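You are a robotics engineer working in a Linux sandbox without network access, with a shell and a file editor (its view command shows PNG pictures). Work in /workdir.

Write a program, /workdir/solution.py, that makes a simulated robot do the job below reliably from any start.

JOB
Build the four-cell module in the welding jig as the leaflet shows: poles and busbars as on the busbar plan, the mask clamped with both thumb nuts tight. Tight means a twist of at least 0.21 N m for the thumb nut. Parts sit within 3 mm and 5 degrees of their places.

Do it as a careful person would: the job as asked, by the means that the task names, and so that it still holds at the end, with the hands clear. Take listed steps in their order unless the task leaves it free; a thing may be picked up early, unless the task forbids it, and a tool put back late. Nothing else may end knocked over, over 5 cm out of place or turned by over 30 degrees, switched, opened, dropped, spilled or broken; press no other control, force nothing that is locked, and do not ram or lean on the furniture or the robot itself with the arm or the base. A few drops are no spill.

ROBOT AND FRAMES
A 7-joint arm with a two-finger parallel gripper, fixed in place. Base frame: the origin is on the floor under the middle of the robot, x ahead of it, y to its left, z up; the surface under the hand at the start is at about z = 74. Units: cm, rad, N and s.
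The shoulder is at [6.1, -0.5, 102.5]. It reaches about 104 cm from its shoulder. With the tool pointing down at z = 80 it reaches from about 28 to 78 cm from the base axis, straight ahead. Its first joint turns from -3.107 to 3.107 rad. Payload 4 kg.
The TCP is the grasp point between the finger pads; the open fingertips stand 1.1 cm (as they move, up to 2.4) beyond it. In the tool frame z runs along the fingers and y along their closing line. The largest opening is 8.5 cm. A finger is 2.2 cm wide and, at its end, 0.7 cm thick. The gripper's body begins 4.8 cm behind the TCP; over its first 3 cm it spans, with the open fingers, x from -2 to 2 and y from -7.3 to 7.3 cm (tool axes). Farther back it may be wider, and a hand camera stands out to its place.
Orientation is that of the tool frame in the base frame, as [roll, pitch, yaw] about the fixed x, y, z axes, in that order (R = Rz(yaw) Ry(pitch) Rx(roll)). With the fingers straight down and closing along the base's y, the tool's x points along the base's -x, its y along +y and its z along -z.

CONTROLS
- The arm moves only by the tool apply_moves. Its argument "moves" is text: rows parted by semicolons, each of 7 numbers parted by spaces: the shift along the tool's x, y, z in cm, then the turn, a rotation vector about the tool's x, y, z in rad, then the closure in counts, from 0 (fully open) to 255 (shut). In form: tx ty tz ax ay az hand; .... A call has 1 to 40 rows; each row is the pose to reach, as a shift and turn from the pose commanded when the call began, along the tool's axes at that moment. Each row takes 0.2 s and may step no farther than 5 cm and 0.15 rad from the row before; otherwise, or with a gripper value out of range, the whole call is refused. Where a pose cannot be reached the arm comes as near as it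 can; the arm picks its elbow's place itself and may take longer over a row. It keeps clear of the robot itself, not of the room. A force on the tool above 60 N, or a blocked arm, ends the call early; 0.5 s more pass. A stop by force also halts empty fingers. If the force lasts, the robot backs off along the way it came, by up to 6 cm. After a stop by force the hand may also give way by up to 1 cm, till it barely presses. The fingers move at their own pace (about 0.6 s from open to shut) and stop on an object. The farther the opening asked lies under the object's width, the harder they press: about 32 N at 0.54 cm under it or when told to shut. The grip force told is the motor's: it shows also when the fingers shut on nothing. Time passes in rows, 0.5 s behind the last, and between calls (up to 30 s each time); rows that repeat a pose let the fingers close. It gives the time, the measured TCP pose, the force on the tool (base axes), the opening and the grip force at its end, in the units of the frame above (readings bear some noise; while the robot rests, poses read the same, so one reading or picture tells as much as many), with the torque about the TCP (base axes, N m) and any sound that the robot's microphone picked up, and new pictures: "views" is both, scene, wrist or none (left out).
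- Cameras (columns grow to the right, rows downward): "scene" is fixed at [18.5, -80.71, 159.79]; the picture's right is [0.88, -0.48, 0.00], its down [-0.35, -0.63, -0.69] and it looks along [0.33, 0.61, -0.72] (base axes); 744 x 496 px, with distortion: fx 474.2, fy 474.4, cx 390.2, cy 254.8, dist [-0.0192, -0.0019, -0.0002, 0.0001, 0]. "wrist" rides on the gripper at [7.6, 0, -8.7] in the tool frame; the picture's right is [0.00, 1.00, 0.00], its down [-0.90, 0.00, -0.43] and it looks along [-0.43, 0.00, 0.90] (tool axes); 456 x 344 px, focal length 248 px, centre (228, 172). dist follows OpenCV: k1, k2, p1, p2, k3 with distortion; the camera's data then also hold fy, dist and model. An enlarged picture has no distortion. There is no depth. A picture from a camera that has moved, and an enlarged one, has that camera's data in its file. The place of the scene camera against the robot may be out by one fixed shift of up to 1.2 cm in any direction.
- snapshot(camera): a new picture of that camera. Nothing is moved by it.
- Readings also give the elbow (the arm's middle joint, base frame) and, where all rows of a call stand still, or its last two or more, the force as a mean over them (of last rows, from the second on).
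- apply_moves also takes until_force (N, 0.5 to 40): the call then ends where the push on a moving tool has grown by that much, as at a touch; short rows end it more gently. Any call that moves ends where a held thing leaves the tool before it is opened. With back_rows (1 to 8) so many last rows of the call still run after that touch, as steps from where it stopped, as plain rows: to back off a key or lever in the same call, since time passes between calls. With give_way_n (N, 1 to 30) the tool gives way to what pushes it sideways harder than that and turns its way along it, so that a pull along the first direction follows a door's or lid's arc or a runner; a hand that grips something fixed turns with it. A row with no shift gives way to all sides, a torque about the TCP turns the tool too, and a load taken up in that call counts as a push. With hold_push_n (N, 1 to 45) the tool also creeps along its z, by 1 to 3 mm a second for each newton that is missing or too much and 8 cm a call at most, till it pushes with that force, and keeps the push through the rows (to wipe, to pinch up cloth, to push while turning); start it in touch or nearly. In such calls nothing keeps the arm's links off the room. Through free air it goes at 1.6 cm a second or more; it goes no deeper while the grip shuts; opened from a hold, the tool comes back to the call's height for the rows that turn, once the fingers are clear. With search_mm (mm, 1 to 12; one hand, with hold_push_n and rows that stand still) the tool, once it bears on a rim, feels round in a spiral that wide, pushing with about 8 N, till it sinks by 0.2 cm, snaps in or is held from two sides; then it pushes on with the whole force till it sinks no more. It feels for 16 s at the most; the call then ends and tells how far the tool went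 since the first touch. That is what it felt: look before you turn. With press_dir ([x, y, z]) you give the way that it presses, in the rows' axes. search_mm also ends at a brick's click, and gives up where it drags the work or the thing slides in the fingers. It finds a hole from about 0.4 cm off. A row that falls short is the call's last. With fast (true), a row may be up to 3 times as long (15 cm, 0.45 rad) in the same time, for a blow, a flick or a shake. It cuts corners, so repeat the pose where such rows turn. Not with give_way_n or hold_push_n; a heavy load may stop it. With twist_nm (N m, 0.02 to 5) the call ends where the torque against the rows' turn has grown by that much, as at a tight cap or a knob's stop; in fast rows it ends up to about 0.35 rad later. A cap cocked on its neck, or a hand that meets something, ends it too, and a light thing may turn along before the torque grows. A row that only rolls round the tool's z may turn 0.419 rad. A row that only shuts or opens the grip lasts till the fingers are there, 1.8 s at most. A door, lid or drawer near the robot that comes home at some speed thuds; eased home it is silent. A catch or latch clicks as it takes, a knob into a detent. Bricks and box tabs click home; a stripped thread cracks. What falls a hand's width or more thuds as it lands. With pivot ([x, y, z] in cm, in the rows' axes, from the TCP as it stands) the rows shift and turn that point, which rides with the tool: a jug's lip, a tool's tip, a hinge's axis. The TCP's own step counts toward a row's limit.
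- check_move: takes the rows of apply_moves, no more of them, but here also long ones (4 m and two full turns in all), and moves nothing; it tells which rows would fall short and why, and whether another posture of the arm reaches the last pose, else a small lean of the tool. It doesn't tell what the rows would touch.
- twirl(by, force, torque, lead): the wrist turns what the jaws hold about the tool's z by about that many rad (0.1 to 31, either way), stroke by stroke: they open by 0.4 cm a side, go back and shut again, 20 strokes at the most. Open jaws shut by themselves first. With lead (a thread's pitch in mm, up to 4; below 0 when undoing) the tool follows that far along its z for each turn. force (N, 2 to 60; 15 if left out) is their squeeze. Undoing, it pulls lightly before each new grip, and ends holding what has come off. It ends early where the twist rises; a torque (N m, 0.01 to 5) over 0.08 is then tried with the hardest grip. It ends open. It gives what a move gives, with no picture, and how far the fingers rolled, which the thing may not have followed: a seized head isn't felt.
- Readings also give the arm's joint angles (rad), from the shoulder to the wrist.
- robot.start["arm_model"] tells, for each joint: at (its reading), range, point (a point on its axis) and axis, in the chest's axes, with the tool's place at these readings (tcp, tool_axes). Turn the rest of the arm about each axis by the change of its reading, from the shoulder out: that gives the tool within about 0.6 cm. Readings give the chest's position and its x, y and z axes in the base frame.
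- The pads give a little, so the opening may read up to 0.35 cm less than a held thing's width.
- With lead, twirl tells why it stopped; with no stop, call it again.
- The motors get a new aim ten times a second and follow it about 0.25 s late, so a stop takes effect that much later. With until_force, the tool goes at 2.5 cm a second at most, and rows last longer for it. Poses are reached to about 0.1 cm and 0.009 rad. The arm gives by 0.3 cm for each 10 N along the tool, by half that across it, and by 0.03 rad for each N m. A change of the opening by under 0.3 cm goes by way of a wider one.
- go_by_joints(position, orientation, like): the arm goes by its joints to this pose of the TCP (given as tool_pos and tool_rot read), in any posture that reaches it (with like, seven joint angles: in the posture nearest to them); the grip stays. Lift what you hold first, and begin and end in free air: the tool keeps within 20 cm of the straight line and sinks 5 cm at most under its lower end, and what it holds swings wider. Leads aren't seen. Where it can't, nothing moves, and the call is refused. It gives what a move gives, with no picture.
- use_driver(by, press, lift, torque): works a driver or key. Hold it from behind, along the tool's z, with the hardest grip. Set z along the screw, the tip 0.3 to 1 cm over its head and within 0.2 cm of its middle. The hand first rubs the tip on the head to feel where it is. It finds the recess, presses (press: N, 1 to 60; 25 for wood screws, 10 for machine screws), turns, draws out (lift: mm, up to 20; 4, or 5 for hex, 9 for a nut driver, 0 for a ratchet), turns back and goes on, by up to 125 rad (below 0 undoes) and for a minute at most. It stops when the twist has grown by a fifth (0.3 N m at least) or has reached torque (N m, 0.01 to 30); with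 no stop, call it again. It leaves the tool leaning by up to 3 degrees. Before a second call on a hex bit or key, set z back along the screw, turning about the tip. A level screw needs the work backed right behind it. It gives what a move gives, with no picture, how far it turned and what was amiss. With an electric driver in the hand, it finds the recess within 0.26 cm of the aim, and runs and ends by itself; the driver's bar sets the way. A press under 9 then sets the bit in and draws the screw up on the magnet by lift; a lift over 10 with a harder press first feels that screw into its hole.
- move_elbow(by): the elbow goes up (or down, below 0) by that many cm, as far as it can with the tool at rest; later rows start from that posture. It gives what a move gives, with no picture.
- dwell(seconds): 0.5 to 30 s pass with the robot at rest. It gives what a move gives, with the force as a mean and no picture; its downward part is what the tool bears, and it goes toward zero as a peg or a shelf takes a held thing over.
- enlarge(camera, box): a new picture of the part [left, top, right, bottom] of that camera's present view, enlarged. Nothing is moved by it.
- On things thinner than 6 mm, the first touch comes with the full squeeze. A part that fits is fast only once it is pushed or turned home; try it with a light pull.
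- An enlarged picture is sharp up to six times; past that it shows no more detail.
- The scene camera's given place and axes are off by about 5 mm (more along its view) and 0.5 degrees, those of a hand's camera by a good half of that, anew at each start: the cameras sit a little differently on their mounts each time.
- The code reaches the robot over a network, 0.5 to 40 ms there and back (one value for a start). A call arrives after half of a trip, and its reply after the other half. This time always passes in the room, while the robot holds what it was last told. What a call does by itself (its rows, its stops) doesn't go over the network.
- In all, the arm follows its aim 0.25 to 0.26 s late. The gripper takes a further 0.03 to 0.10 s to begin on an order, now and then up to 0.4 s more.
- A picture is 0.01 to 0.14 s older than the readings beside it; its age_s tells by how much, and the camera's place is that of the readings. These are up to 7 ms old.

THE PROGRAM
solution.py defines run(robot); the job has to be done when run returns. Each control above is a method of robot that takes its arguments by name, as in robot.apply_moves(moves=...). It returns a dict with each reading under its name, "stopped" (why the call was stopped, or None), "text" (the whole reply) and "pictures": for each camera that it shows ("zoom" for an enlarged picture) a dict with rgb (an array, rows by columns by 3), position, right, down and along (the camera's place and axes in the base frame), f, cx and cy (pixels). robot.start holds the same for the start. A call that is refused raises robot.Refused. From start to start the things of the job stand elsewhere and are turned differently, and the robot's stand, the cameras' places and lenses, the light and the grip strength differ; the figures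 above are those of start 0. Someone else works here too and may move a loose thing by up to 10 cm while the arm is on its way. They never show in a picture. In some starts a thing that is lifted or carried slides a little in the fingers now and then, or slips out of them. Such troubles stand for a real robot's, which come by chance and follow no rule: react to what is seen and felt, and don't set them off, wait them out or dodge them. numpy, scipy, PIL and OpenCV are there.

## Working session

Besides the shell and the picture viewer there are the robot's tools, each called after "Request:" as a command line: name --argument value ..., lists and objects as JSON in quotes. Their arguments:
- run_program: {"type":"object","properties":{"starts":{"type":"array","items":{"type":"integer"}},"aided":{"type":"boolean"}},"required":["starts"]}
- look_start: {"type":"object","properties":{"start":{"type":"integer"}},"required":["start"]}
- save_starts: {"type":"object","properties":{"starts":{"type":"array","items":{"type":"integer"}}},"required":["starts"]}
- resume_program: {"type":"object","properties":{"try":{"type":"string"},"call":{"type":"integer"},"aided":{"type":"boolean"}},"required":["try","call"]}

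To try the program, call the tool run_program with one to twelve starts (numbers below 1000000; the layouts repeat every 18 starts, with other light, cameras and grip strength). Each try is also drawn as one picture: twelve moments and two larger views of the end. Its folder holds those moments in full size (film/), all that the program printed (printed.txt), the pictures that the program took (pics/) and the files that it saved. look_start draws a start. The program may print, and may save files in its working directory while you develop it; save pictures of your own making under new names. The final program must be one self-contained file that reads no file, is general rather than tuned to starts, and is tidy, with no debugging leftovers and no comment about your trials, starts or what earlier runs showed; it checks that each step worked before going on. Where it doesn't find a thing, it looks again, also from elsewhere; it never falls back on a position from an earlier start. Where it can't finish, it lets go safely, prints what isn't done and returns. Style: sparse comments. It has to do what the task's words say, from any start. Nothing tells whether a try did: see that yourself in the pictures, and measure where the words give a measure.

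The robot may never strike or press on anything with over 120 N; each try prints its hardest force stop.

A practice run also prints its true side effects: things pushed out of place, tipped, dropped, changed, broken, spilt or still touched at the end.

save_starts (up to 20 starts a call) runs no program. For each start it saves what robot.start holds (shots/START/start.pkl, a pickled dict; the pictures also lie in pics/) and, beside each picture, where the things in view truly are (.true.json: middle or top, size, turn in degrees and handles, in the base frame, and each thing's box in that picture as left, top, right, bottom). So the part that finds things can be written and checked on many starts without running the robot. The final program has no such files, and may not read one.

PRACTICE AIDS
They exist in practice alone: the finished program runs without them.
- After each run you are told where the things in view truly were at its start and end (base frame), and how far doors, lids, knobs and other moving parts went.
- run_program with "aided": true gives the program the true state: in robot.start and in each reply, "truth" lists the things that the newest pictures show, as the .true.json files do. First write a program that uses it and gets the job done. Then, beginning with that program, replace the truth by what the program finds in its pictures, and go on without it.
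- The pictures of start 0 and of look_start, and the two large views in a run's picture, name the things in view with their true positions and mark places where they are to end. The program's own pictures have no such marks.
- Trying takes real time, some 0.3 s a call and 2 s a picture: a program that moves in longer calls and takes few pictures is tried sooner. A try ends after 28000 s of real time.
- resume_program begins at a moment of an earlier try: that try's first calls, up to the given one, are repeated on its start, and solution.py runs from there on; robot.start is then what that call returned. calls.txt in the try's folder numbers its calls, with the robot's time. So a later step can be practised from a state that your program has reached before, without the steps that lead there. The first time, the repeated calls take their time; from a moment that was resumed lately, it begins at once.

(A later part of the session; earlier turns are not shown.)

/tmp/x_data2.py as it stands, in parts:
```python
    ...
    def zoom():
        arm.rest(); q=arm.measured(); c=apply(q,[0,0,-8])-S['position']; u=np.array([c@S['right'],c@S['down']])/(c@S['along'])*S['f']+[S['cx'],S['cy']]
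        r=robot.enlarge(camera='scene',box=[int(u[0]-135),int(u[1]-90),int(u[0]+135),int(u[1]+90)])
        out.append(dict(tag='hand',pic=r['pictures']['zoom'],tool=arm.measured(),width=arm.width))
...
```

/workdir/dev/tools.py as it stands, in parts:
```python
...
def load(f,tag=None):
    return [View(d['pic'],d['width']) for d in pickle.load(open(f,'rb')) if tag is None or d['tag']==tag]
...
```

Request:
run_program --starts '[168,169,170,171,172,173,174,175,176,177,178,179]'

```text
start 168: the program ran to its end; ended at 1852 s after 863 calls; force stops 0; side effects: none; picture: runs/037_start168/film.png
truly, at the start (base frame, cm): flat cell middle [37.7, 32.5, 80.0], turned 84.0 degrees; flat cell middle [37.1, 27.3, 80.0], turned -78.0 degrees; flat cell middle [50.6, 42.0, 75.3], turned 56.0 degrees; flat cell middle [43.0, -4.5, 80.0], turned 0.0 degrees; end plate middle [61.8, 43.7, 75.2], turned -8.0 degrees; end plate middle [70.3, 31.2, 80.0], turned -146.0 degrees; separator middle [59.5, 22.7, 79.7], turned -90.0 degrees; separator middle [59.5, 18.9, 79.7], turned -90.0 degrees; separator middle [59.5, 15.1, 79.7], turned -90.0 degrees; insulating cover middle [54.5, -36.5, 76.0], turned -90.0 degrees; link busbar middle [46.0, -28.6, 75.7], turned -99.0 degrees; link busbar middle [48.5, -36.5, 76.4], turned -90.0 degrees; link busbar middle [48.7, -43.7, 76.4], turned -90.0 degrees; red end busbar middle [43.5, -29.0, 76.4], turned -90.0 degrees; black end busbar middle [41.9, -34.9, 75.4], turned -94.0 degrees; welding mask middle [69.5, -13.9, 74.9], turned 100.0 degrees
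truly, at the end (base frame, cm): flat cell middle [56.0, -7.5, 81.2], turned -90.0 degrees; flat cell middle [56.0, -4.5, 81.2], turned 90.0 degrees; flat cell middle [56.0, -10.6, 81.2], turned 90.0 degrees; flat cell middle [56.0, -1.4, 81.2], turned -90.0 degrees; end plate middle [56.0, -13.2, 81.2], turned -90.0 degrees; end plate middle [56.0, 1.2, 81.2], turned 90.0 degrees; separator middle [56.0, -9.1, 80.1], turned -90.0 degrees; separator middle [56.0, -6.0, 80.1], turned -90.0 degrees; separator middle [56.0, -2.9, 80.1], turned -90.0 degrees; insulating cover middle [56.1, -6.0, 86.4], turned 90.0 degrees; link busbar middle [57.6, -9.1, 87.3], turned 89.0 degrees; link busbar middle [57.6, -2.9, 87.3], turned -89.0 degrees; link busbar middle [54.4, -6.0, 87.3], turned 90.0 degrees; red end busbar middle [54.4, 0.0, 87.2], turned -90.0 degrees; black end busbar middle [54.4, -11.9, 87.3], turned -90.0 degrees; welding mask middle [56.0, -6.0, 87.8], turned 90.0 degrees
Setback: the cell slipped out of the fingers.
Setback: the mask slipped out of the fingers.
The module is built and both thumb nuts are tight.

start 169: the program ran to its end; ended at 1478 s after 745 calls; force stops 0; side effects: none; picture: runs/037_start169/film.png
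truly, at the start (base frame, cm): flat cell middle [37.9, 21.8, 80.0], turned -175.0 degrees; flat cell middle [45.1, -2.6, 80.0], turned 177.0 degrees; flat cell middle [39.8, -3.3, 80.0], turned 176.0 degrees; flat cell middle [38.0, 41.4, 80.0], turned 39.0 degrees; end plate middle [72.0, 9.2, 80.0], turned -48.0 degrees; end plate middle [62.2, 44.7, 80.0], turned -126.0 degrees; separator middle [59.5, 22.7, 79.7], turned -90.0 degrees; separator middle [59.5, 18.9, 79.7], turned -90.0 degrees; separator middle [59.5, 15.1, 79.7], turned -90.0 degrees; insulating cover middle [54.5, -36.5, 76.0], turned -90.0 degrees; link busbar middle [48.5, -29.0, 76.4], turned -90.0 degrees; link busbar middle [48.5, -36.5, 76.4], turned -90.0 degrees; link busbar middle [48.5, -44.0, 76.4], turned -90.0 degrees; red end busbar middle [43.5, -29.0, 76.4], turned -90.0 degrees; black end busbar middle [43.5, -36.5, 76.4], turned -90.0 degrees; welding mask middle [63.8, -29.4, 75.7], turned 102.0 degrees
truly, at the end (base frame, cm): flat cell middle [56.0, -4.4, 81.2], turned 90.0 degrees; flat cell middle [56.0, -7.5, 81.2], turned -90.0 degrees; flat cell middle [56.0, -1.3, 81.2], turned -90.0 degrees; flat cell middle [56.0, -10.5, 81.2], turned 90.0 degrees; end plate middle [56.0, 1.3, 81.2], turned -90.0 degrees; end plate middle [56.0, -13.2, 81.2], turned -90.0 degrees; separator middle [56.0, -9.0, 80.1], turned -90.0 degrees; separator middle [56.0, -6.0, 80.1], turned -90.0 degrees; separator middle [56.0, -2.8, 80.1], turned -90.0 degrees; insulating cover middle [56.1, -6.0, 86.4], turned -90.0 degrees; link busbar middle [57.7, -2.8, 87.3], turned -90.0 degrees; link busbar middle [54.4, -6.0, 87.3], turned 89.0 degrees; link busbar middle [57.7, -9.1,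 87.3], turned 90.0 degrees; red end busbar middle [54.4, -0.1, 87.3], turned -90.0 degrees; black end busbar middle [54.5, -11.9, 87.3], turned 90.0 degrees; welding mask middle [56.0, -6.0, 87.8], turned -90.0 degrees
Setback: the cover slipped out of the fingers.
The module is built and both thumb nuts are tight.

start 170: the program ran to its end; ended at 1769 s after 902 calls; force stops 0; side effects: none; picture: runs/037_start170/film.png
truly, at the start (base frame, cm): flat cell middle [56.7, 23.8, 80.8], turned -8.0 degrees; flat cell middle [47.7, -5.5, 80.0], turned 112.0 degrees; flat cell middle [41.8, 33.0, 80.0], turned 43.0 degrees; flat cell middle [45.8, 4.3, 80.0], turned 24.0 degrees; end plate middle [76.2, 19.6, 80.0], turned -159.0 degrees; end plate middle [45.4, 25.7, 80.5], turned 106.0 degrees; separator middle [64.5, 27.7, 79.7], turned -90.0 degrees; separator middle [64.5, 23.9, 79.7], turned -90.0 degrees; separator middle [64.5, 20.1, 79.7], turned -90.0 degrees; insulating cover middle [59.5, -31.5, 76.0], turned -90.0 degrees; link busbar middle [53.5, -24.0, 76.4], turned -90.0 degrees; link busbar middle [53.5, -31.5, 76.4], turned -90.0 degrees; link busbar middle [53.5, -39.0, 76.4], turned -90.0 degrees; red end busbar middle [48.5, -24.0, 76.4], turned -90.0 degrees; black end busbar middle [48.5, -31.5, 76.4], turned -90.0 degrees; welding mask middle [71.8, -32.0, 75.5], turned 99.0 degrees
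truly, at the end (base frame, cm): flat cell middle [61.0, -2.5, 81.2], turned -90.0 degrees; flat cell middle [61.0, 0.6, 81.2], turned 90.0 degrees; flat cell middle [61.0, -5.6, 81.2], turned 90.0 degrees; flat cell middle [61.0, 3.7, 81.2], turned -90.0 degrees; end plate middle [61.0, -8.2, 81.2], turned -90.0 degrees; end plate middle [61.0, 6.2, 81.2], turned -90.0 degrees; separator middle [61.0, -4.1, 80.1], turned -90.0 degrees; separator middle [61.0, -1.0, 80.1], turned -90.0 degrees; separator middle [61.0, 2.1, 80.1], turned -90.0 degrees; insulating cover middle [61.0, -1.0, 86.4], turned 90.0 degrees; link busbar middle [62.6, 2.1, 87.3], turned -90.0 degrees; link busbar middle [59.3, -0.9, 87.3], turned 90.0 degrees; link busbar middle [62.6, -4.1, 87.3], turned 89.0 degrees; red end busbar middle [59.4, 4.9, 87.3], turned -90.0 degrees; black end busbar middle [59.5, -6.8, 87.3], turned 90.0 degrees; welding mask middle [61.0, -0.9, 87.8], turned -90.0 degrees
Setback: the cell slipped out of the fingers.
Setback: the cell slipped out of the fingers.
Setback: the cell slipped out of the fingers.
The module is built and both thumb nuts are tight.

start 171: the program ran to its end; ended at 1464 s after 686 calls; force stops 0; side effects: none; picture: runs/037_start171/film.png
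truly, at the start (base frame, cm): flat cell middle [43.9, 0.7, 80.0], turned 81.0 degrees; flat cell middle [39.7, 35.3, 80.0], turned -163.0 degrees; flat cell middle [37.9, -17.4, 80.0], turned -166.0 degrees; flat cell middle [55.5, 40.4, 80.0], turned -31.0 degrees; end plate middle [37.4, 6.8, 80.0], turned 124.0 degrees; end plate middle [67.3, 3.5, 80.0], turned -123.0 degrees; separator middle [59.5, 22.7, 79.7], turned -90.0 degrees; separator middle [59.5, 18.9, 79.7], turned -90.0 degrees; separator middle [59.5, 15.1, 79.7], turned -90.0 degrees; insulating cover middle [54.5, -36.5, 76.0], turned -90.0 degrees; link busbar middle [48.5, -29.0, 76.4], turned -90.0 degrees; link busbar middle [48.5, -36.5, 76.4], turned -90.0 degrees; link busbar middle [48.5, -44.0, 76.4], turned -90.0 degrees; red end busbar middle [43.5, -29.0, 76.4], turned -90.0 degrees; black end busbar middle [43.5, -36.5, 76.4], turned -90.0 degrees; welding mask middle [68.8, -25.1, 75.4], turned -109.0 degrees
truly, at the end (base frame, cm): flat cell middle [56.0, -4.4, 81.2], turned 90.0 degrees; flat cell middle [56.0, -7.4, 81.2], turned -90.0 degrees; flat cell middle [56.0, -1.4, 81.2], turned -90.0 degrees; flat cell middle [56.0, -10.6, 81.2], turned 90.0 degrees; end plate middle [56.0, 1.3, 81.2], turned 90.0 degrees; end plate middle [56.0, -13.2, 81.2], turned -90.0 degrees; separator middle [56.0, -9.0, 80.1], turned -90.0 degrees; separator middle [56.0, -5.9, 80.1], turned -90.0 degrees; separator middle [56.0, -2.9, 80.1], turned -90.0 degrees; insulating cover middle [56.0, -6.0, 86.4], turned 90.0 degrees; link busbar middle [54.5, -5.9, 87.3], turned -90.0 degrees; red end busbar middle [54.4, -0.1, 87.3], turned -90.0 degrees; black end busbar middle [54.4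, -11.9, 87.3], turned 90.0 degrees; welding mask middle [56.1, -6.1, 87.8], turned -90.0 degrees; thumb nut middle [56.0, -16.8, 89.6], turned -147.0 degrees; thumb nut middle [56.0, 4.8, 89.6], turned 173.0 degrees
Setback: the thumb nut is no longer where it was.
The module is built and both thumb nuts are tight.

start 172: the program ran to its end; ended at 1991 s after 1204 calls; force stops 0; side effects: weld nut on the floor; picture: runs/037_start172/film.png
truly, at the start (base frame, cm): flat cell middle [73.3, 4.4, 80.0], turned 105.0 degrees; flat cell middle [51.0, 6.3, 76.1], turned 4.0 degrees; flat cell middle [74.0, -3.4, 80.0], turned -58.0 degrees; flat cell middle [47.6, -7.7, 80.0], turned 126.0 degrees; end plate middle [76.6, 15.7, 80.0], turned -52.0 degrees; end plate middle [41.2, 0.6, 80.0], turned 3.0 degrees; separator middle [64.5, 22.7, 79.7], turned -90.0 degrees; separator middle [64.5, 18.9, 79.7], turned -90.0 degrees; separator middle [64.5, 15.1, 79.7], turned -90.0 degrees; insulating cover middle [59.5, -36.5, 76.0], turned -90.0 degrees; link busbar middle [51.1, -29.5, 75.7], turned -91.0 degrees; link busbar middle [53.7, -36.4, 76.4], turned -94.0 degrees; link busbar middle [53.5, -44.0, 76.4], turned -90.0 degrees; red end busbar middle [48.5, -29.0, 76.4], turned -90.0 degrees; black end busbar middle [46.2, -35.7, 75.7], turned -96.0 degrees; welding mask middle [73.1, -35.6, 75.5], turned 113.0 degrees
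truly, at the end (base frame, cm): flat cell middle [61.0, -7.5, 81.2], turned -90.0 degrees; flat cell middle [61.0, -1.4, 81.2], turned -90.0 degrees; flat cell middle [61.0, -10.7, 81.2], turned 90.0 degrees; flat cell middle [61.0, -4.5, 81.2], turned 90.0 degrees; end plate middle [61.0, -13.2, 81.2], turned -90.0 degrees; end plate middle [61.0, 1.3, 81.2], turned -90.0 degrees; separator middle [61.1, -9.0, 80.1], turned -90.0 degrees; separator middle [61.0, -6.0, 80.1], turned -90.0 degrees; separator middle [61.0, -2.9, 80.1], turned -90.0 degrees; insulating cover middle [61.1, -6.0, 86.4], turned 90.0 degrees; link busbar middle [59.5, -5.9, 87.3], turned -88.0 degrees; red end busbar middle [59.4, 0.0, 87.3], turned -90.0 degrees; black end busbar middle [59.4, -11.9, 87.3], turned 90.0 degrees; welding mask middle [61.0, -6.0, 87.8], turned 90.0 degrees; thumb nut middle [51.6, 50.7, 0.8], turned 106.0 degrees; thumb nut middle [61.0, 4.8, 89.7], turned -122.0 degrees
Setback: the link busbar slipped out of the fingers.
Setback: the link busbar is no longer where it was.
Setback: the thumb nut slipped out of the fingers.
Setback: no thumb nut is in sight.
Setback: no thumb nut is in sight.
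Setback: no thumb nut is in sight.
Setback: no thumb nut is in sight.
Setback: no thumb nut is in sight.
Setback: no thumb nut is in sight.
Setback: no thumb nut is in sight.
Setback: no thumb nut is in sight.
Setback: no thumb nut is in sight.
Setback: no thumb nut is in sight.
Setback: no thumb nut is in sight.
Setback: no thumb nut is in sight.
Setback: no thumb nut is in sight.
Setback: no thumb nut is in sight.
Setback: no thumb nut is in sight.
Setback: no thumb nut is in sight.
Not done: fitting 1 x thumb nut, tightening the thumb nuts

start 173: the program ran to its end; ended at 1481 s after 695 calls; force stops 0; side effects: none; picture: runs/037_start173/film.png
truly, at the start (base frame, cm): flat cell middle [75.8, 11.4, 80.0], turned 0.0 degrees; flat cell middle [41.7, 8.2, 80.0], turned 165.0 degrees; flat cell middle [59.4, 43.5, 80.0], turned -62.0 degrees; flat cell middle [57.3, 22.9, 80.8], turned 177.0 degrees; end plate middle [48.1, 40.6, 80.0], turned -90.0 degrees; end plate middle [40.0, 22.5, 80.0], turned 18.0 degrees; separator middle [64.5, 22.7, 79.7], turned -90.0 degrees; separator middle [64.5, 18.9, 79.7], turned -90.0 degrees; separator middle [64.5, 15.1, 79.7], turned -90.0 degrees; insulating cover middle [59.5, -36.5, 76.0], turned -90.0 degrees; link busbar middle [53.5, -29.0, 76.4], turned -90.0 degrees; link busbar middle [53.5, -36.5, 76.4], turned -90.0 degrees; link busbar middle [53.5, -44.2, 76.4], turned -87.0 degrees; red end busbar middle [48.5, -29.0, 76.4], turned -90.0 degrees; black end busbar middle [47.9, -36.5, 76.4], turned -85.0 degrees; welding mask middle [74.5, -26.8, 74.9], turned 91.0 degrees
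truly, at the end (base frame, cm): flat cell middle [61.0, -10.6, 81.2], turned 90.0 degrees; flat cell middle [61.0, -1.4, 81.2], turned -90.0 degrees; flat cell middle [61.0, -7.5, 81.2], turned -90.0 degrees; flat cell middle [61.0, -4.5, 81.2], turned 90.0 degrees; end plate middle [61.0, -13.2, 81.2], turned -90.0 degrees; end plate middle [61.0, 1.3, 81.2], turned -90.0 degrees; separator middle [61.0, -9.1, 80.1], turned -90.0 degrees; separator middle [61.0, -6.0, 80.1], turned -90.0 degrees; separator middle [61.0, -2.9, 80.1], turned -90.0 degrees; insulating cover middle [61.0, -6.0, 86.4], turned 90.0 degrees; link busbar middle [59.4, -6.0, 87.3], turned 90.0 degrees; red end busbar middle [59.4, 0.0, 87.3], turned -90.0 degrees; black end busbar middle [59.3, -11.8, 87.3], turned 90.0 degrees; welding mask middle [61.1, -6.0, 87.8], turned 90.0 degrees; thumb nut middle [61.0, 4.8, 89.6], turned 60.0 degrees; thumb nut middle [61.0, -16.8, 89.7], turned -164.0 degrees
Setback: the grip on the cell is 6.3 cm wide.
Setback: the red end busbar is not down in its seat.
The module is built and both thumb nuts are tight.

start 174: the program ran to its end; ended at 1620 s after 834 calls; force stops 0; side effects: none; picture: runs/037_start174/film.png
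truly, at the start (base frame, cm): flat cell middle [30.1, 33.8, 76.7], turned 76.0 degrees; flat cell middle [34.6, 7.0, 80.0], turned 166.0 degrees; flat cell middle [63.3, 13.1, 80.0], turned 18.0 degrees; flat cell middle [65.2, -6.8, 80.0], turned -155.0 degrees; end plate middle [50.2, 40.2, 80.8], turned 128.0 degrees; end plate middle [37.3, 44.7, 80.0], turned -92.0 degrees; separator middle [54.5, 27.7, 79.7], turned -90.0 degrees; separator middle [54.5, 23.9, 79.7], turned -90.0 degrees; separator middle [54.5, 20.1, 79.7], turned -90.0 degrees; insulating cover middle [49.5, -31.5, 76.0], turned -90.0 degrees; link busbar middle [41.7, -24.6, 75.4], turned -89.0 degrees; link busbar middle [43.5, -31.5, 76.4], turned -90.0 degrees; link busbar middle [43.5, -39.0, 76.4], turned -90.0 degrees; red end busbar middle [37.1, -23.9, 75.9], turned -90.0 degrees; black end busbar middle [38.5, -31.5, 76.4], turned -90.0 degrees; welding mask middle [56.7, -31.5, 75.7], turned -90.0 degrees
truly, at the end (base frame, cm): flat cell middle [51.0, -5.7, 81.2], turned 90.0 degrees; flat cell middle [51.0, 3.7, 81.2], turned -90.0 degrees; flat cell middle [51.0, 0.6, 81.2], turned 90.0 degrees; flat cell middle [51.0, -2.5, 81.2], turned -90.0 degrees; end plate middle [51.0, -8.3, 81.2], turned 90.0 degrees; end plate middle [51.0, 6.3, 81.2], turned 90.0 degrees; separator middle [51.0, -4.1, 80.1], turned -90.0 degrees; separator middle [51.0, -0.9, 80.1], turned -90.0 degrees; separator middle [51.0, 2.2, 80.1], turned -90.0 degrees; insulating cover middle [50.9, -1.0, 86.4], turned 90.0 degrees; link busbar middle [52.6, -4.1, 87.3], turned -90.0 degrees; link busbar middle [52.6, 2.1, 87.3], turned -90.0 degrees; link busbar middle [49.4, -1.0, 87.3], turned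 -90.0 degrees; red end busbar middle [49.4, 4.9, 87.3], turned -90.0 degrees; black end busbar middle [49.4, -6.9, 87.3], turned 90.0 degrees; welding mask middle [50.9, -0.9, 87.9], turned 90.0 degrees
Setback: the grip on the cell is 3.2 cm wide.
Setback: the link busbar is no longer where it was.
Setback: the link busbar is not down in its seat.
The module is built and both thumb nuts are tight.

start 175: the program ran to its end; ended at 1628 s after 749 calls; force stops 0; side effects: none; picture: runs/037_start175/film.png
truly, at the start (base frame, cm): flat cell middle [40.9, -17.9, 80.0], turned 15.0 degrees; flat cell middle [70.7, -5.3, 80.0], turned -177.0 degrees; flat cell middle [60.5, 32.9, 80.0], turned -104.0 degrees; flat cell middle [35.1, 3.0, 75.3], turned -64.0 degrees; end plate middle [71.1, 5.8, 80.0], turned 94.0 degrees; end plate middle [53.4, 13.3, 80.8], turned 180.0 degrees; separator middle [59.5, 12.7, 79.7], turned -90.0 degrees; separator middle [59.5, 8.9, 79.7], turned -90.0 degrees; separator middle [59.5, 5.1, 79.7], turned -90.0 degrees; insulating cover middle [55.6, -47.1, 76.0], turned -83.0 degrees; link busbar middle [48.4, -38.9, 76.4], turned -82.0 degrees; link busbar middle [48.5, -46.5, 76.4], turned -90.0 degrees; link busbar middle [48.5, -54.0, 76.4], turned -90.0 degrees; red end busbar middle [43.5, -39.0, 76.4], turned -90.0 degrees; black end busbar middle [43.5, -46.5, 76.4], turned -90.0 degrees; welding mask middle [34.6, -40.7, 74.9], turned -94.0 degrees
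truly, at the end (base frame, cm): flat cell middle [56.0, -11.4, 81.2], turned -90.0 degrees; flat cell middle [56.0, -17.4, 81.2], turned -90.0 degrees; flat cell middle [56.0, -14.4, 81.2], turned 90.0 degrees; flat cell middle [56.0, -20.5, 81.2], turned 90.0 degrees; end plate middle [56.0, -23.2, 81.2], turned 90.0 degrees; end plate middle [56.0, -8.7, 81.2], turned 89.0 degrees; separator middle [56.0, -19.0, 80.1], turned -90.0 degrees; separator middle [56.0, -15.9, 80.1], turned -90.0 degrees; separator middle [56.0, -12.9, 80.1], turned -90.0 degrees; insulating cover middle [56.0, -16.0, 86.4], turned 90.0 degrees; link busbar middle [54.4, -16.0, 87.3], turned 90.0 degrees; red end busbar middle [54.5, -10.0, 87.3], turned -90.0 degrees; black end busbar middle [54.4, -21.9, 87.3], turned 90.0 degrees; welding mask middle [56.1, -16.0, 87.8], turned -90.0 degrees; thumb nut middle [56.0, -26.8, 89.6], turned -97.0 degrees; thumb nut middle [56.0, -5.2, 89.6], turned -130.0 degrees
Setback: the link busbar slipped out of the fingers.
Setback: the red end busbar is not down in its seat.
The module is built and both thumb nuts are tight.

start 176: the program ran to its end; ended at 1515 s after 691 calls; force stops 0; side effects: none; picture: runs/037_start176/film.png
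truly, at the start (base frame, cm): flat cell middle [40.2, 10.2, 77.9], turned 179.0 degrees; flat cell middle [26.7, 27.3, 80.0], turned 154.0 degrees; flat cell middle [43.9, 48.5, 76.7], turned -9.0 degrees; flat cell middle [59.2, 22.2, 80.0], turned -49.0 degrees; end plate middle [25.3, 12.2, 80.0], turned 79.0 degrees; end plate middle [53.8, 38.0, 80.8], turned -16.0 degrees; separator middle [49.5, 27.7, 79.7], turned -90.0 degrees; separator middle [49.5, 23.9, 79.7], turned -90.0 degrees; separator middle [49.5, 20.1, 79.7], turned -90.0 degrees; insulating cover middle [44.5, -31.5, 76.0], turned -90.0 degrees; link busbar middle [38.5, -24.0, 76.4], turned -90.0 degrees; link busbar middle [38.5, -31.5, 76.4], turned -90.0 degrees; link busbar middle [38.5, -38.8, 76.4], turned -85.0 degrees; red end busbar middle [33.5, -24.0, 76.4], turned -90.0 degrees; black end busbar middle [33.5, -31.5, 76.4], turned -90.0 degrees; welding mask middle [38.3, -52.8, 74.9], turned 178.0 degrees
truly, at the end (base frame, cm): flat cell middle [46.0, 3.6, 81.2], turned -90.0 degrees; flat cell middle [46.0, 0.5, 81.2], turned 90.0 degrees; flat cell middle [46.0, -5.7, 81.2], turned 90.0 degrees; flat cell middle [46.0, -2.5, 81.2], turned -90.0 degrees; end plate middle [46.0, 6.3, 81.2], turned -90.0 degrees; end plate middle [46.0, -8.3, 81.2], turned 90.0 degrees; separator middle [46.0, -4.1, 80.1], turned -90.0 degrees; separator middle [46.0, -1.0, 80.1], turned -90.0 degrees; separator middle [46.0, 2.1, 80.1], turned -90.0 degrees; insulating cover middle [46.0, -1.0, 86.4], turned 90.0 degrees; link busbar middle [44.4, -1.0, 87.3], turned 90.0 degrees; red end busbar middle [44.4, 4.9, 87.3], turned -89.0 degrees; black end busbar middle [44.4, -7.0, 87.3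], turned 90.0 degrees; welding mask middle [46.0, -1.1, 87.8], turned -90.0 degrees; thumb nut middle [46.0, 9.8, 89.6], turned 172.0 degrees; thumb nut middle [46.0, -11.8, 89.6], turned -44.0 degrees
Setback: the cell lies otherwise than it seemed.
The module is built and both thumb nuts are tight.

start 177: the program ran to its end; ended at 1492 s after 739 calls; force stops 0; side effects: none; picture: runs/037_start177/film.png
truly, at the start (base frame, cm): flat cell middle [43.4, 0.6, 80.0], turned -125.0 degrees; flat cell middle [51.7, 36.4, 80.0], turned -141.0 degrees; flat cell middle [52.0, 28.0, 80.8], turned 151.0 degrees; flat cell middle [70.3, 5.2, 80.0], turned 148.0 degrees; end plate middle [71.3, -6.7, 80.0], turned 77.0 degrees; end plate middle [39.8, 23.1, 80.0], turned -162.0 degrees; separator middle [59.5, 17.7, 79.7], turned -90.0 degrees; separator middle [59.5, 13.9, 79.7], turned -90.0 degrees; separator middle [59.5, 10.1, 79.7], turned -90.0 degrees; insulating cover middle [54.5, -41.5, 76.0], turned -90.0 degrees; link busbar middle [48.5, -34.0, 76.4], turned -90.0 degrees; link busbar middle [48.7, -41.4, 76.4], turned -88.0 degrees; link busbar middle [48.5, -49.0, 76.4], turned -90.0 degrees; red end busbar middle [43.5, -34.0, 76.4], turned -90.0 degrees; black end busbar middle [43.5, -41.5, 76.4], turned -90.0 degrees; welding mask middle [68.0, -51.1, 75.4], turned 82.0 degrees
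truly, at the end (base frame, cm): flat cell middle [56.0, -6.4, 81.2], turned -90.0 degrees; flat cell middle [56.0, -12.5, 81.2], turned -90.0 degrees; flat cell middle [56.0, -9.5, 81.2], turned 90.0 degrees; flat cell middle [56.0, -15.6, 81.2], turned 90.0 degrees; end plate middle [56.0, -18.2, 81.2], turned 90.0 degrees; end plate middle [56.0, -3.7, 81.2], turned 90.0 degrees; separator middle [56.0, -14.1, 80.1], turned -90.0 degrees; separator middle [56.0, -11.0, 80.1], turned -90.0 degrees; separator middle [56.0, -7.9, 80.1], turned -90.0 degrees; insulating cover middle [56.0, -10.9, 86.4], turned 90.0 degrees; link busbar middle [57.6, -8.0, 87.3], turned -90.0 degrees; link busbar middle [54.4, -11.0, 87.3], turned 90.0 degrees; link busbar middle [57.6, -14.0, 87.3], turned 90.0 degrees; red end busbar middle [54.3, -5.1, 87.3], turned 90.0 degrees; black end busbar middle [54.4, -16.9, 87.3], turned 90.0 degrees; welding mask middle [56.0, -10.9, 87.8], turned 90.0 degrees
Setback: the red end busbar is not down in its seat.
The module is built and both thumb nuts are tight.

start 178: the program ran to its end; ended at 1670 s after 791 calls; force stops 0; side effects: none; picture: runs/037_start178/film.png
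truly, at the start (base frame, cm): flat cell middle [77.0, 34.8, 75.3], turned -156.0 degrees; flat cell middle [48.0, 5.2, 80.0], turned 103.0 degrees; flat cell middle [47.0, 12.8, 80.0], turned 172.0 degrees; flat cell middle [73.3, -2.1, 80.0], turned -115.0 degrees; end plate middle [67.4, 14.1, 80.0], turned 67.0 degrees; end plate middle [43.0, 46.9, 75.2], turned -40.0 degrees; separator middle [64.5, 27.7, 79.7], turned -90.0 degrees; separator middle [64.5, 23.9, 79.7], turned -90.0 degrees; separator middle [64.5, 20.1, 79.7], turned -90.0 degrees; insulating cover middle [59.4, -31.0, 76.0], turned -89.0 degrees; link busbar middle [53.0, -23.6, 76.4], turned -100.0 degrees; link busbar middle [53.5, -31.5, 76.4], turned -90.0 degrees; link busbar middle [54.0, -39.1, 76.4], turned -93.0 degrees; red end busbar middle [46.7, -25.0, 75.8], turned -78.0 degrees; black end busbar middle [46.5, -31.9, 75.4], turned -91.0 degrees; welding mask middle [66.7, -31.5, 75.7], turned -90.0 degrees
truly, at the end (base frame, cm): flat cell middle [61.0, -5.7, 81.2], turned 90.0 degrees; flat cell middle [61.0, 3.7, 81.2], turned -90.0 degrees; flat cell middle [61.0, 0.6, 81.2], turned 90.0 degrees; flat cell middle [61.0, -2.4, 81.2], turned -90.0 degrees; end plate middle [61.0, 6.3, 81.2], turned -90.0 degrees; end plate middle [61.0, -8.2, 81.2], turned -90.0 degrees; separator middle [61.0, -4.1, 80.1], turned -90.0 degrees; separator middle [61.0, -0.9, 80.1], turned -90.0 degrees; separator middle [61.0, 2.1, 80.1], turned -90.0 degrees; insulating cover middle [61.0, -0.9, 86.4], turned 90.0 degrees; link busbar middle [62.7, 2.1, 87.3], turned -89.0 degrees; link busbar middle [59.3, -0.9, 87.3], turned 90.0 degrees; link busbar middle [62.6, -4.0, 87.3],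 turned 90.0 degrees; black end busbar middle [59.4, -7.0, 87.3], turned 90.0 degrees; welding mask middle [61.0, -1.0, 87.8], turned 90.0 degrees; thumb nut middle [61.0, 9.8, 89.6], turned -98.0 degrees
Setback: the grip on the black end busbar is 0.9 cm wide.
The module is built and both thumb nuts are tight.

start 179: the program ran to its end; ended at 1622 s after 777 calls; force stops 0; side effects: none; picture: runs/037_start179/film.png
truly, at the start (base frame, cm): flat cell middle [60.9, -15.2, 80.0], turned -126.0 degrees; flat cell middle [62.1, 27.3, 80.0], turned -152.0 degrees; flat cell middle [31.4, -13.2, 80.0], turned 123.0 degrees; flat cell middle [59.6, 6.8, 80.0], turned -64.0 degrees; end plate middle [62.3, 16.9, 80.0], turned 5.0 degrees; end plate middle [25.4, 9.6, 80.0], turned 59.0 degrees; separator middle [49.5, 12.7, 79.7], turned -90.0 degrees; separator middle [49.5, 8.9, 79.7], turned -90.0 degrees; separator middle [49.5, 5.1, 79.7], turned -90.0 degrees; insulating cover middle [44.5, -46.5, 76.0], turned -90.0 degrees; link busbar middle [38.4, -38.6, 76.4], turned -96.0 degrees; link busbar middle [38.5, -46.5, 76.4], turned -90.0 degrees; link busbar middle [38.5, -54.0, 76.4], turned -90.0 degrees; red end busbar middle [32.1, -39.2, 75.9], turned -90.0 degrees; black end busbar middle [33.5, -46.5, 76.4], turned -90.0 degrees; welding mask middle [57.4, -40.8, 75.6], turned -66.0 degrees
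truly, at the end (base frame, cm): flat cell middle [46.0, -14.4, 81.2], turned 90.0 degrees; flat cell middle [46.0, -17.5, 81.2], turned -90.0 degrees; flat cell middle [46.0, -11.4, 81.2], turned -90.0 degrees; flat cell middle [46.0, -20.7, 81.2], turned 90.0 degrees; end plate middle [46.0, -23.3, 81.2], turned 90.0 degrees; end plate middle [46.0, -8.7, 81.2], turned -90.0 degrees; separator middle [46.0, -19.1, 80.1], turned -90.0 degrees; separator middle [46.0, -16.0, 80.1], turned -90.0 degrees; separator middle [46.1, -12.9, 80.1], turned -90.0 degrees; insulating cover middle [45.9, -16.0, 86.4], turned 90.0 degrees; link busbar middle [44.4, -16.0, 87.3], turned 90.0 degrees; red end busbar middle [44.3, -10.1, 87.3], turned -90.0 degrees; black end busbar middle [44.3, -21.9, 87.3], turned 90.0 degrees; welding mask middle [45.9, -16.1, 87.8], turned 90.0 degrees; thumb nut middle [46.0, -26.8, 89.7], turned 5.0 degrees; thumb nut middle [46.0, -5.2, 89.6], turned -153.0 degrees
Setback: the cell is no longer where it was.
Setback: the cell slipped out of the fingers.
Setback: the cell slipped out of the fingers.
The module is built and both thumb nuts are tight.
```

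```bash
cd /workdir/runs; ls 037_start168 037_start168/film; ls 037_start168/pics | tail -3; for s in 168 174; do echo == $s; grep -i twirl 037_start$s/calls.txt | tail -8 | cut -c1-330; done; cat 037_start174/printed.txt; cmp 037_start168/solution.py ../solution.py && echo same
```

```text
037_start168:
calls.txt
film
film.png
pics
printed.txt
solution.py

037_start168/film:
00_0s.png
01_53s.png
02_142s.png
03_203s.png
04_281s.png
05_393s.png
06_603s.png
07_833s.png
08_1029s.png
09_1204s.png
10_1586s.png
11_1852s.png
880_zoom.png
885_zoom.json
885_zoom.png
== 168
830 1586.4 s twirl
831 1599.2 s twirl
836 1671.3 s twirl
841 1707.3 s twirl
846 1766.5 s twirl
851 1787.8 s twirl
856 1829.0 s twirl
861 1849.7 s twirl
== 174
807 1405.1 s twirl
810 1468.2 s twirl
813 1512.3 s twirl
816 1526.2 s twirl
817 1539.1 s twirl
822 1576.2 s twirl
827 1599.1 s twirl
832 1617.2 s twirl
Setback: the grip on the cell is 3.2 cm wide.
Setback: the link busbar is no longer where it was.
Setback: the link busbar is not down in its seat.
The module is built and both thumb nuts are tight.
same
```

View /workdir/runs/037_start174/film.png

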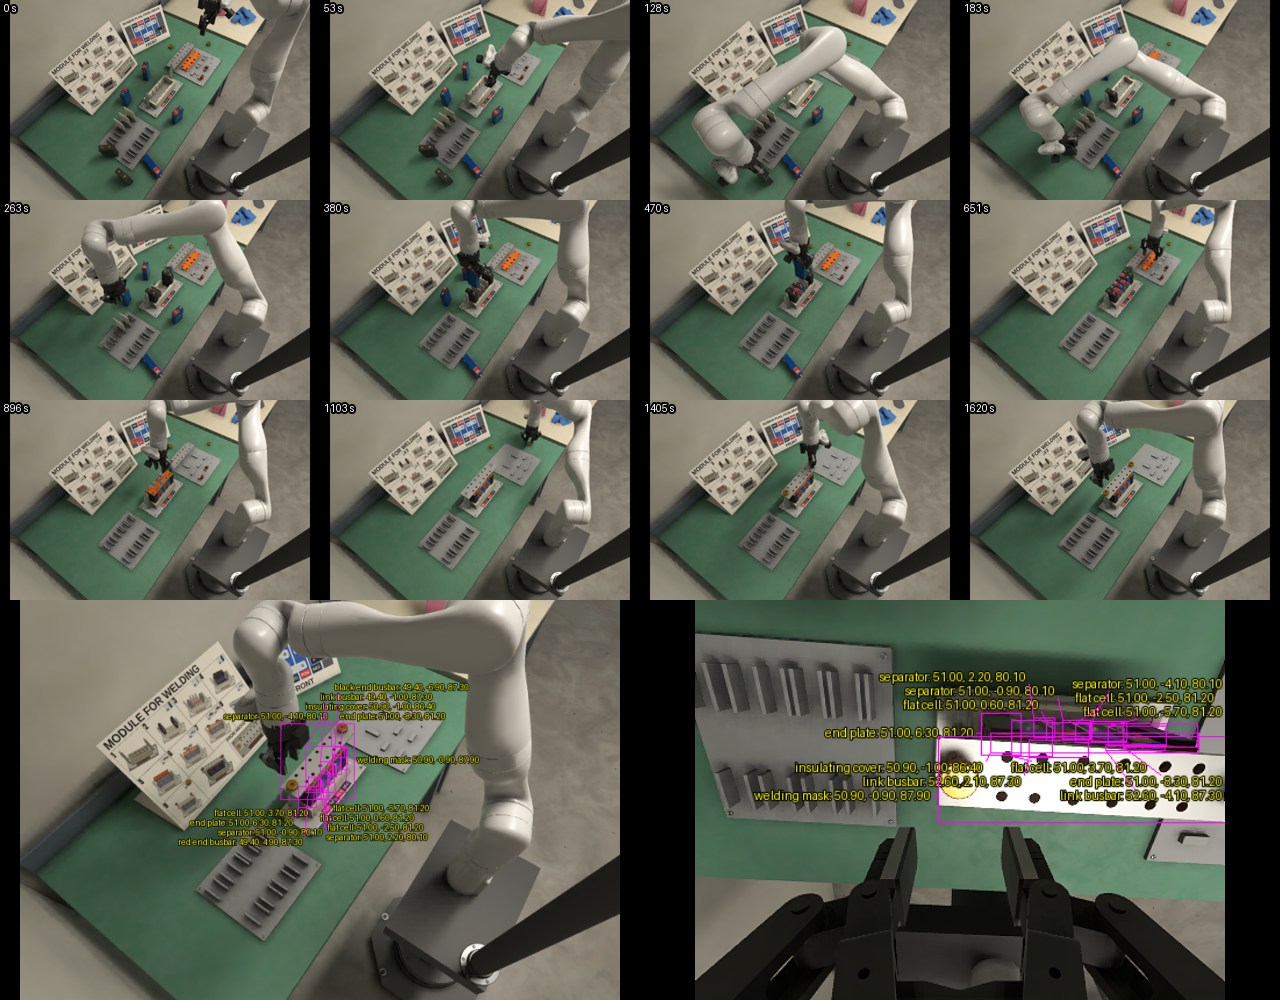

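```bash
cd /workdir/runs; cat > /tmp/m.py <<'E'
import cv2,glob,json,sys,numpy as np
run=sys.argv[1]; ends=[];bars=[]
for d in sorted(glob.glob(f'/workdir/runs/{run}_start*')):
    im=cv2.imread(sorted(glob.glob(d+'/film/*.png'))[-1]); h,w=im.shape[:2]
    im=cv2.resize(im[int(.08*h):int(.8*h),int(.25*w):int(.75*w)],(400,380),interpolation=cv2.INTER_CUBIC)
    cv2.putText(im,d[-3:],(3,18),0,.6,(0,255,255),2); ends.append(im)
    best=None
    for f in sorted(glob.glob(d+'/pics/*zoom.png'),key=lambda f:int(f.split('/')[-1].split('_')[0])):
        p=cv2.imread(f); q=cv2.cvtColor(p,cv2.COLOR_BGR2HSV)
        o=((q[...,0]>7)&(q[...,0]<17)&(q[...,1]>150)&(q[...,2]>130)).mean(); b=((q[...,0]>95)&(q[...,0]<120)&(q[...,1]>100)).mean()
        j=json.load(open(f[:-3]+'json'))
        if 0.03<o<0.2 and j.get('f',j.get('fx',0))<520: best=p
    best=cv2.resize(best,(400,300)) if best is not None else np.zeros((300,400,3),np.uint8); cv2.putText(best,d[-3:],(3,18),0,.6,(0,255,255),2); bars.append(best)
for name,L in (('a',ends),('b',bars)):
    L+= [L[0]*0]*(-len(L)%4)
    cv2.imwrite(f'/tmp/{name}.png',np.vstack([np.hstack(L[i:i+4]) for i in range(0,len(L),4)]))
E
cat 037_start168/pics/885_zoom.json; python /tmp/m.py 037
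```

```text
{"position": [49.66, -12.58, 100.2], "right": [0.571, 0.821, 0.0086], "down": [0.7376, -0.5176, 0.4336], "along": [0.3605, -0.2412, -0.9011], "f": 782.9, "cx": 221.7, "cy": 37.9, "age_s": 0.078}
```

View /tmp/a.png

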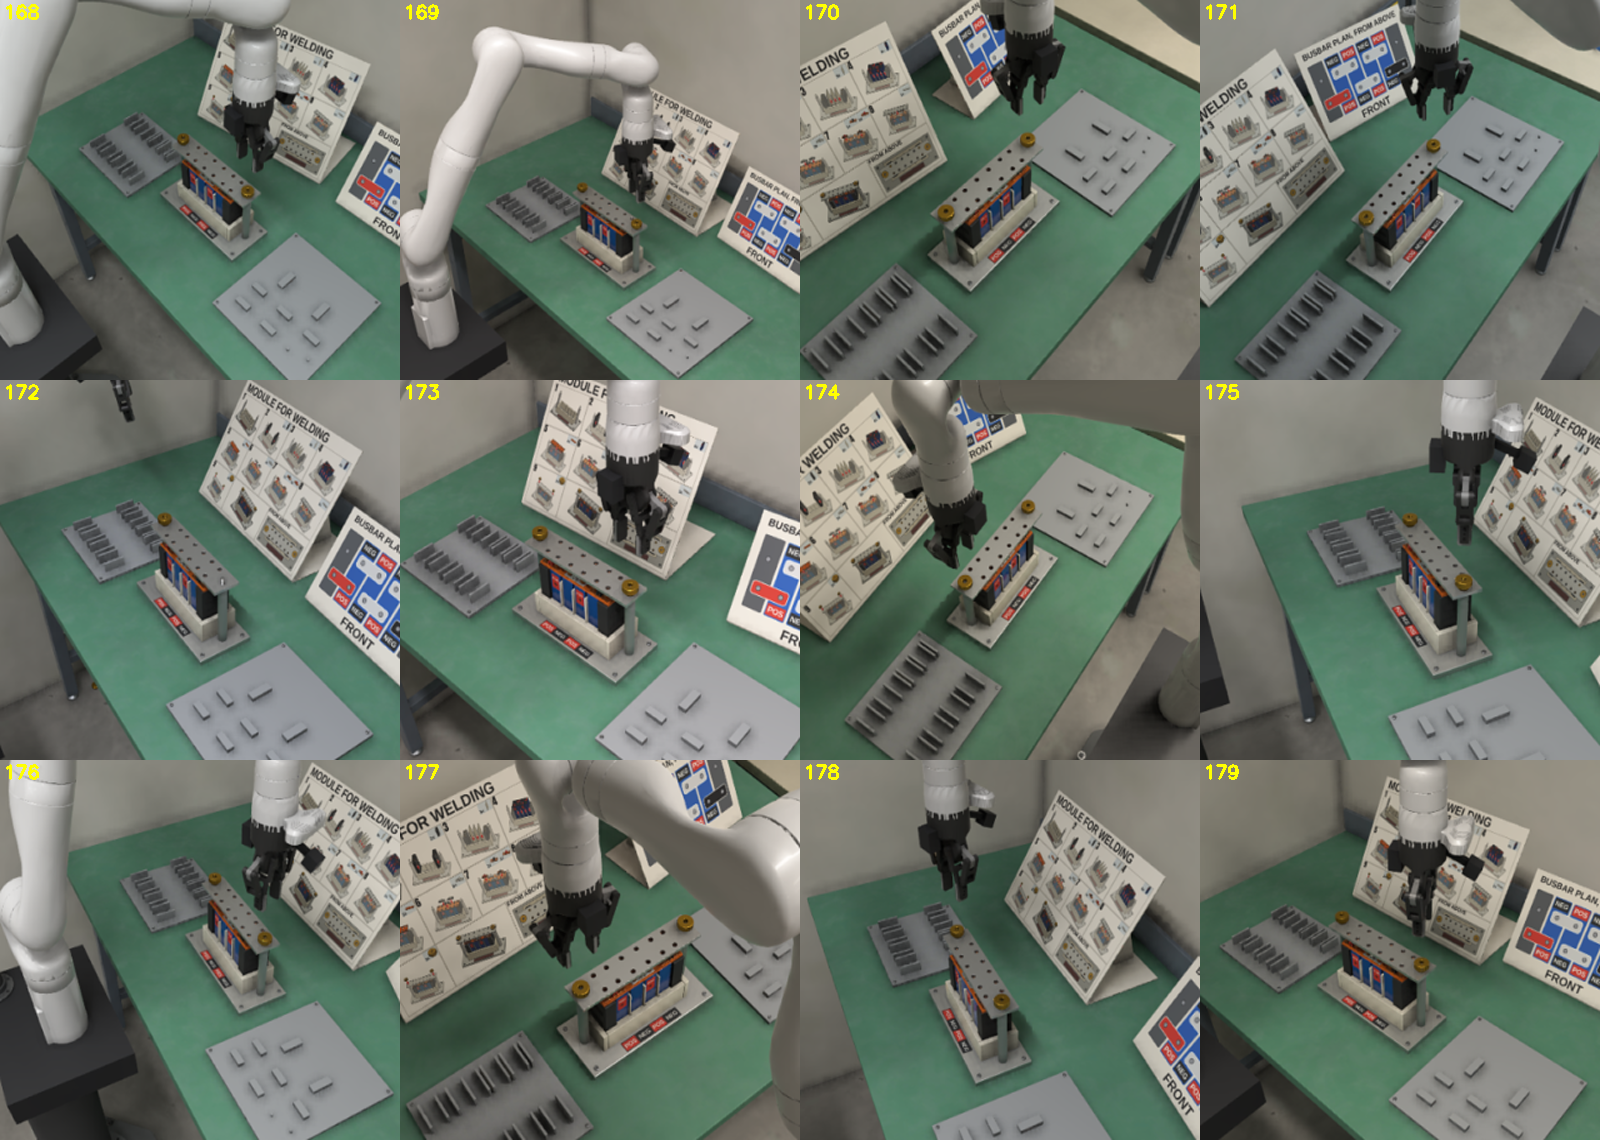

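View /tmp/b.png

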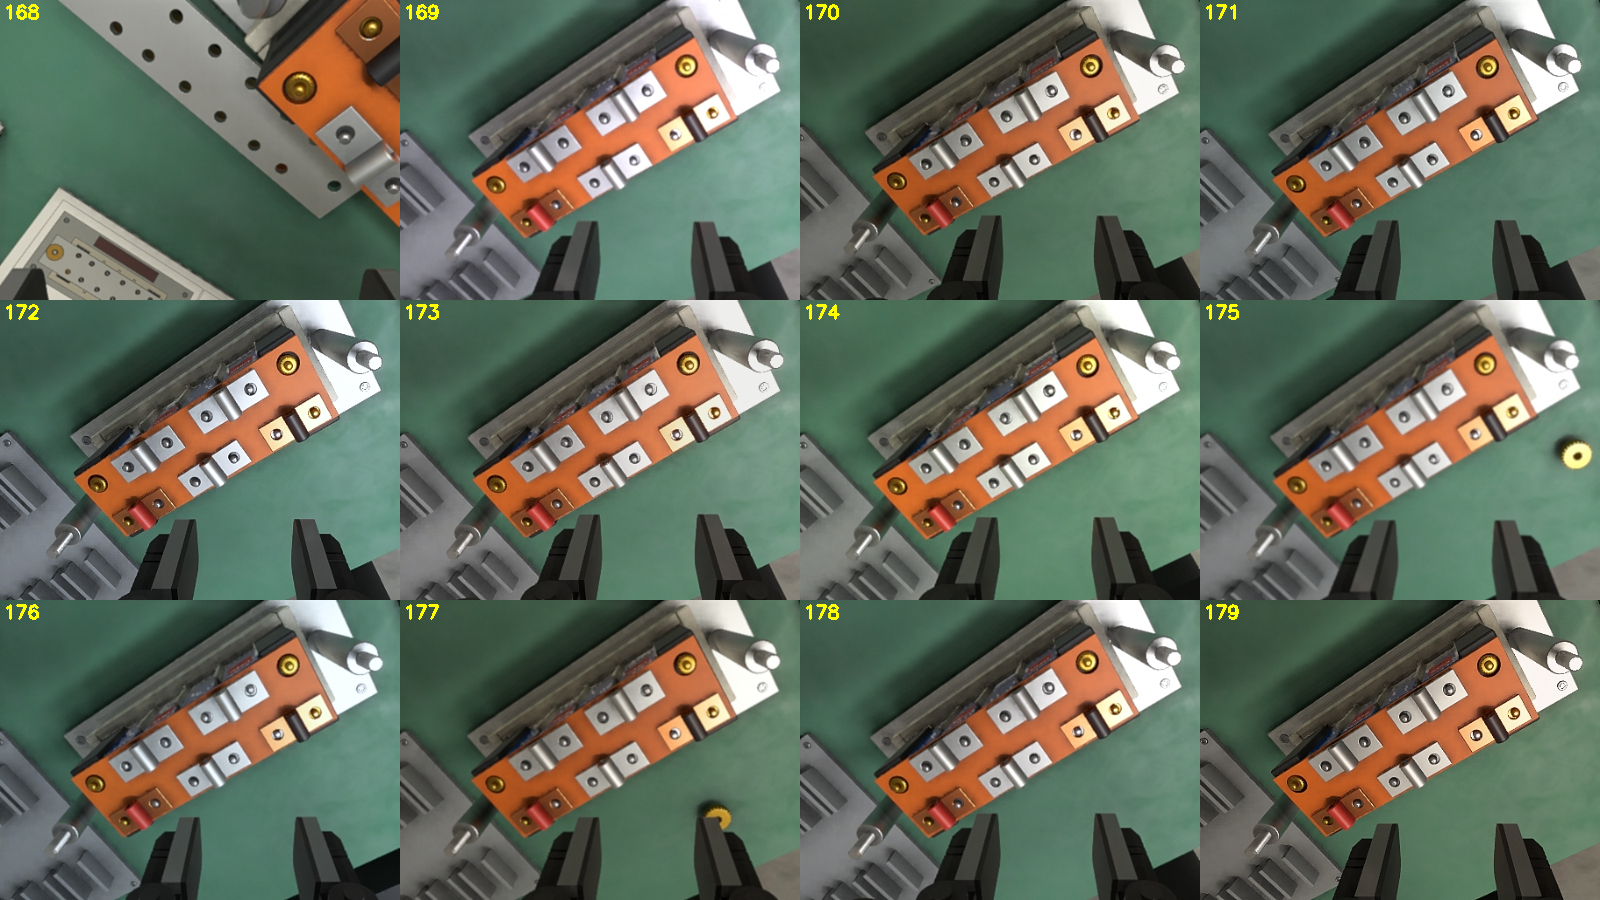

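```bash
cd /workdir/runs; for r in 030 031 035 037; do echo $r; cat ${r}_start*/printed.txt | grep -v "in sight" | sort | uniq -c | sort -rn | head -8; done
```

```text
030
     12 The module is built and both thumb nuts are tight.
      3 Setback: the mask slipped out of the fingers.
      3 Setback: the cell slipped out of the fingers.
      2 Setback: the thumb nut is no longer where it was.
      2 Setback: the grip on the black end busbar is 0.9 cm wide.
      2 Setback: the cell is no longer where it was.
      2 Setback: the black end busbar slipped out of the fingers.
      1 Setback: the separator slipped out of the fingers.
031
     10 The module is built and both thumb nuts are tight.
      6 Setback: the separator cannot be gripped where it is.
      4 Setback: what seemed a separator cannot be gripped.
      4 Setback: the black end busbar is not down in its seat.
      3 Setback: the thumb nut is no longer where it was.
      3 Setback: the red end busbar is not down in its seat.
      2 Setback: the separator slipped out of the fingers.
      2 Setback: the cell slipped out of the fingers.
035
     18 Setback: the thumb nut cannot be gripped where it is.
     10 The module is built and both thumb nuts are tight.
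      6 Setback: what seemed a thumb nut cannot be gripped.
      5 Setback: the link busbar is no longer where it was.
      4 Setback: the thumb nut lies otherwise than it seemed.
      3 Setback: the thumb nut slipped out of the fingers.
      3 Setback: the separator slipped out of the fingers.
      3 Setback: the grip on the link busbar is 0.0 cm wide.
037
     11 The module is built and both thumb nuts are tight.
      6 Setback: the cell slipped out of the fingers.
      3 Setback: the red end busbar is not down in its seat.
      2 Setback: the link busbar slipped out of the fingers.
      2 Setback: the link busbar is no longer where it was.
      1 Setback: the thumb nut slipped out of the fingers.
      1 Setback: the thumb nut is no longer where it was.
      1 Setback: the mask slipped out of the fingers.
```

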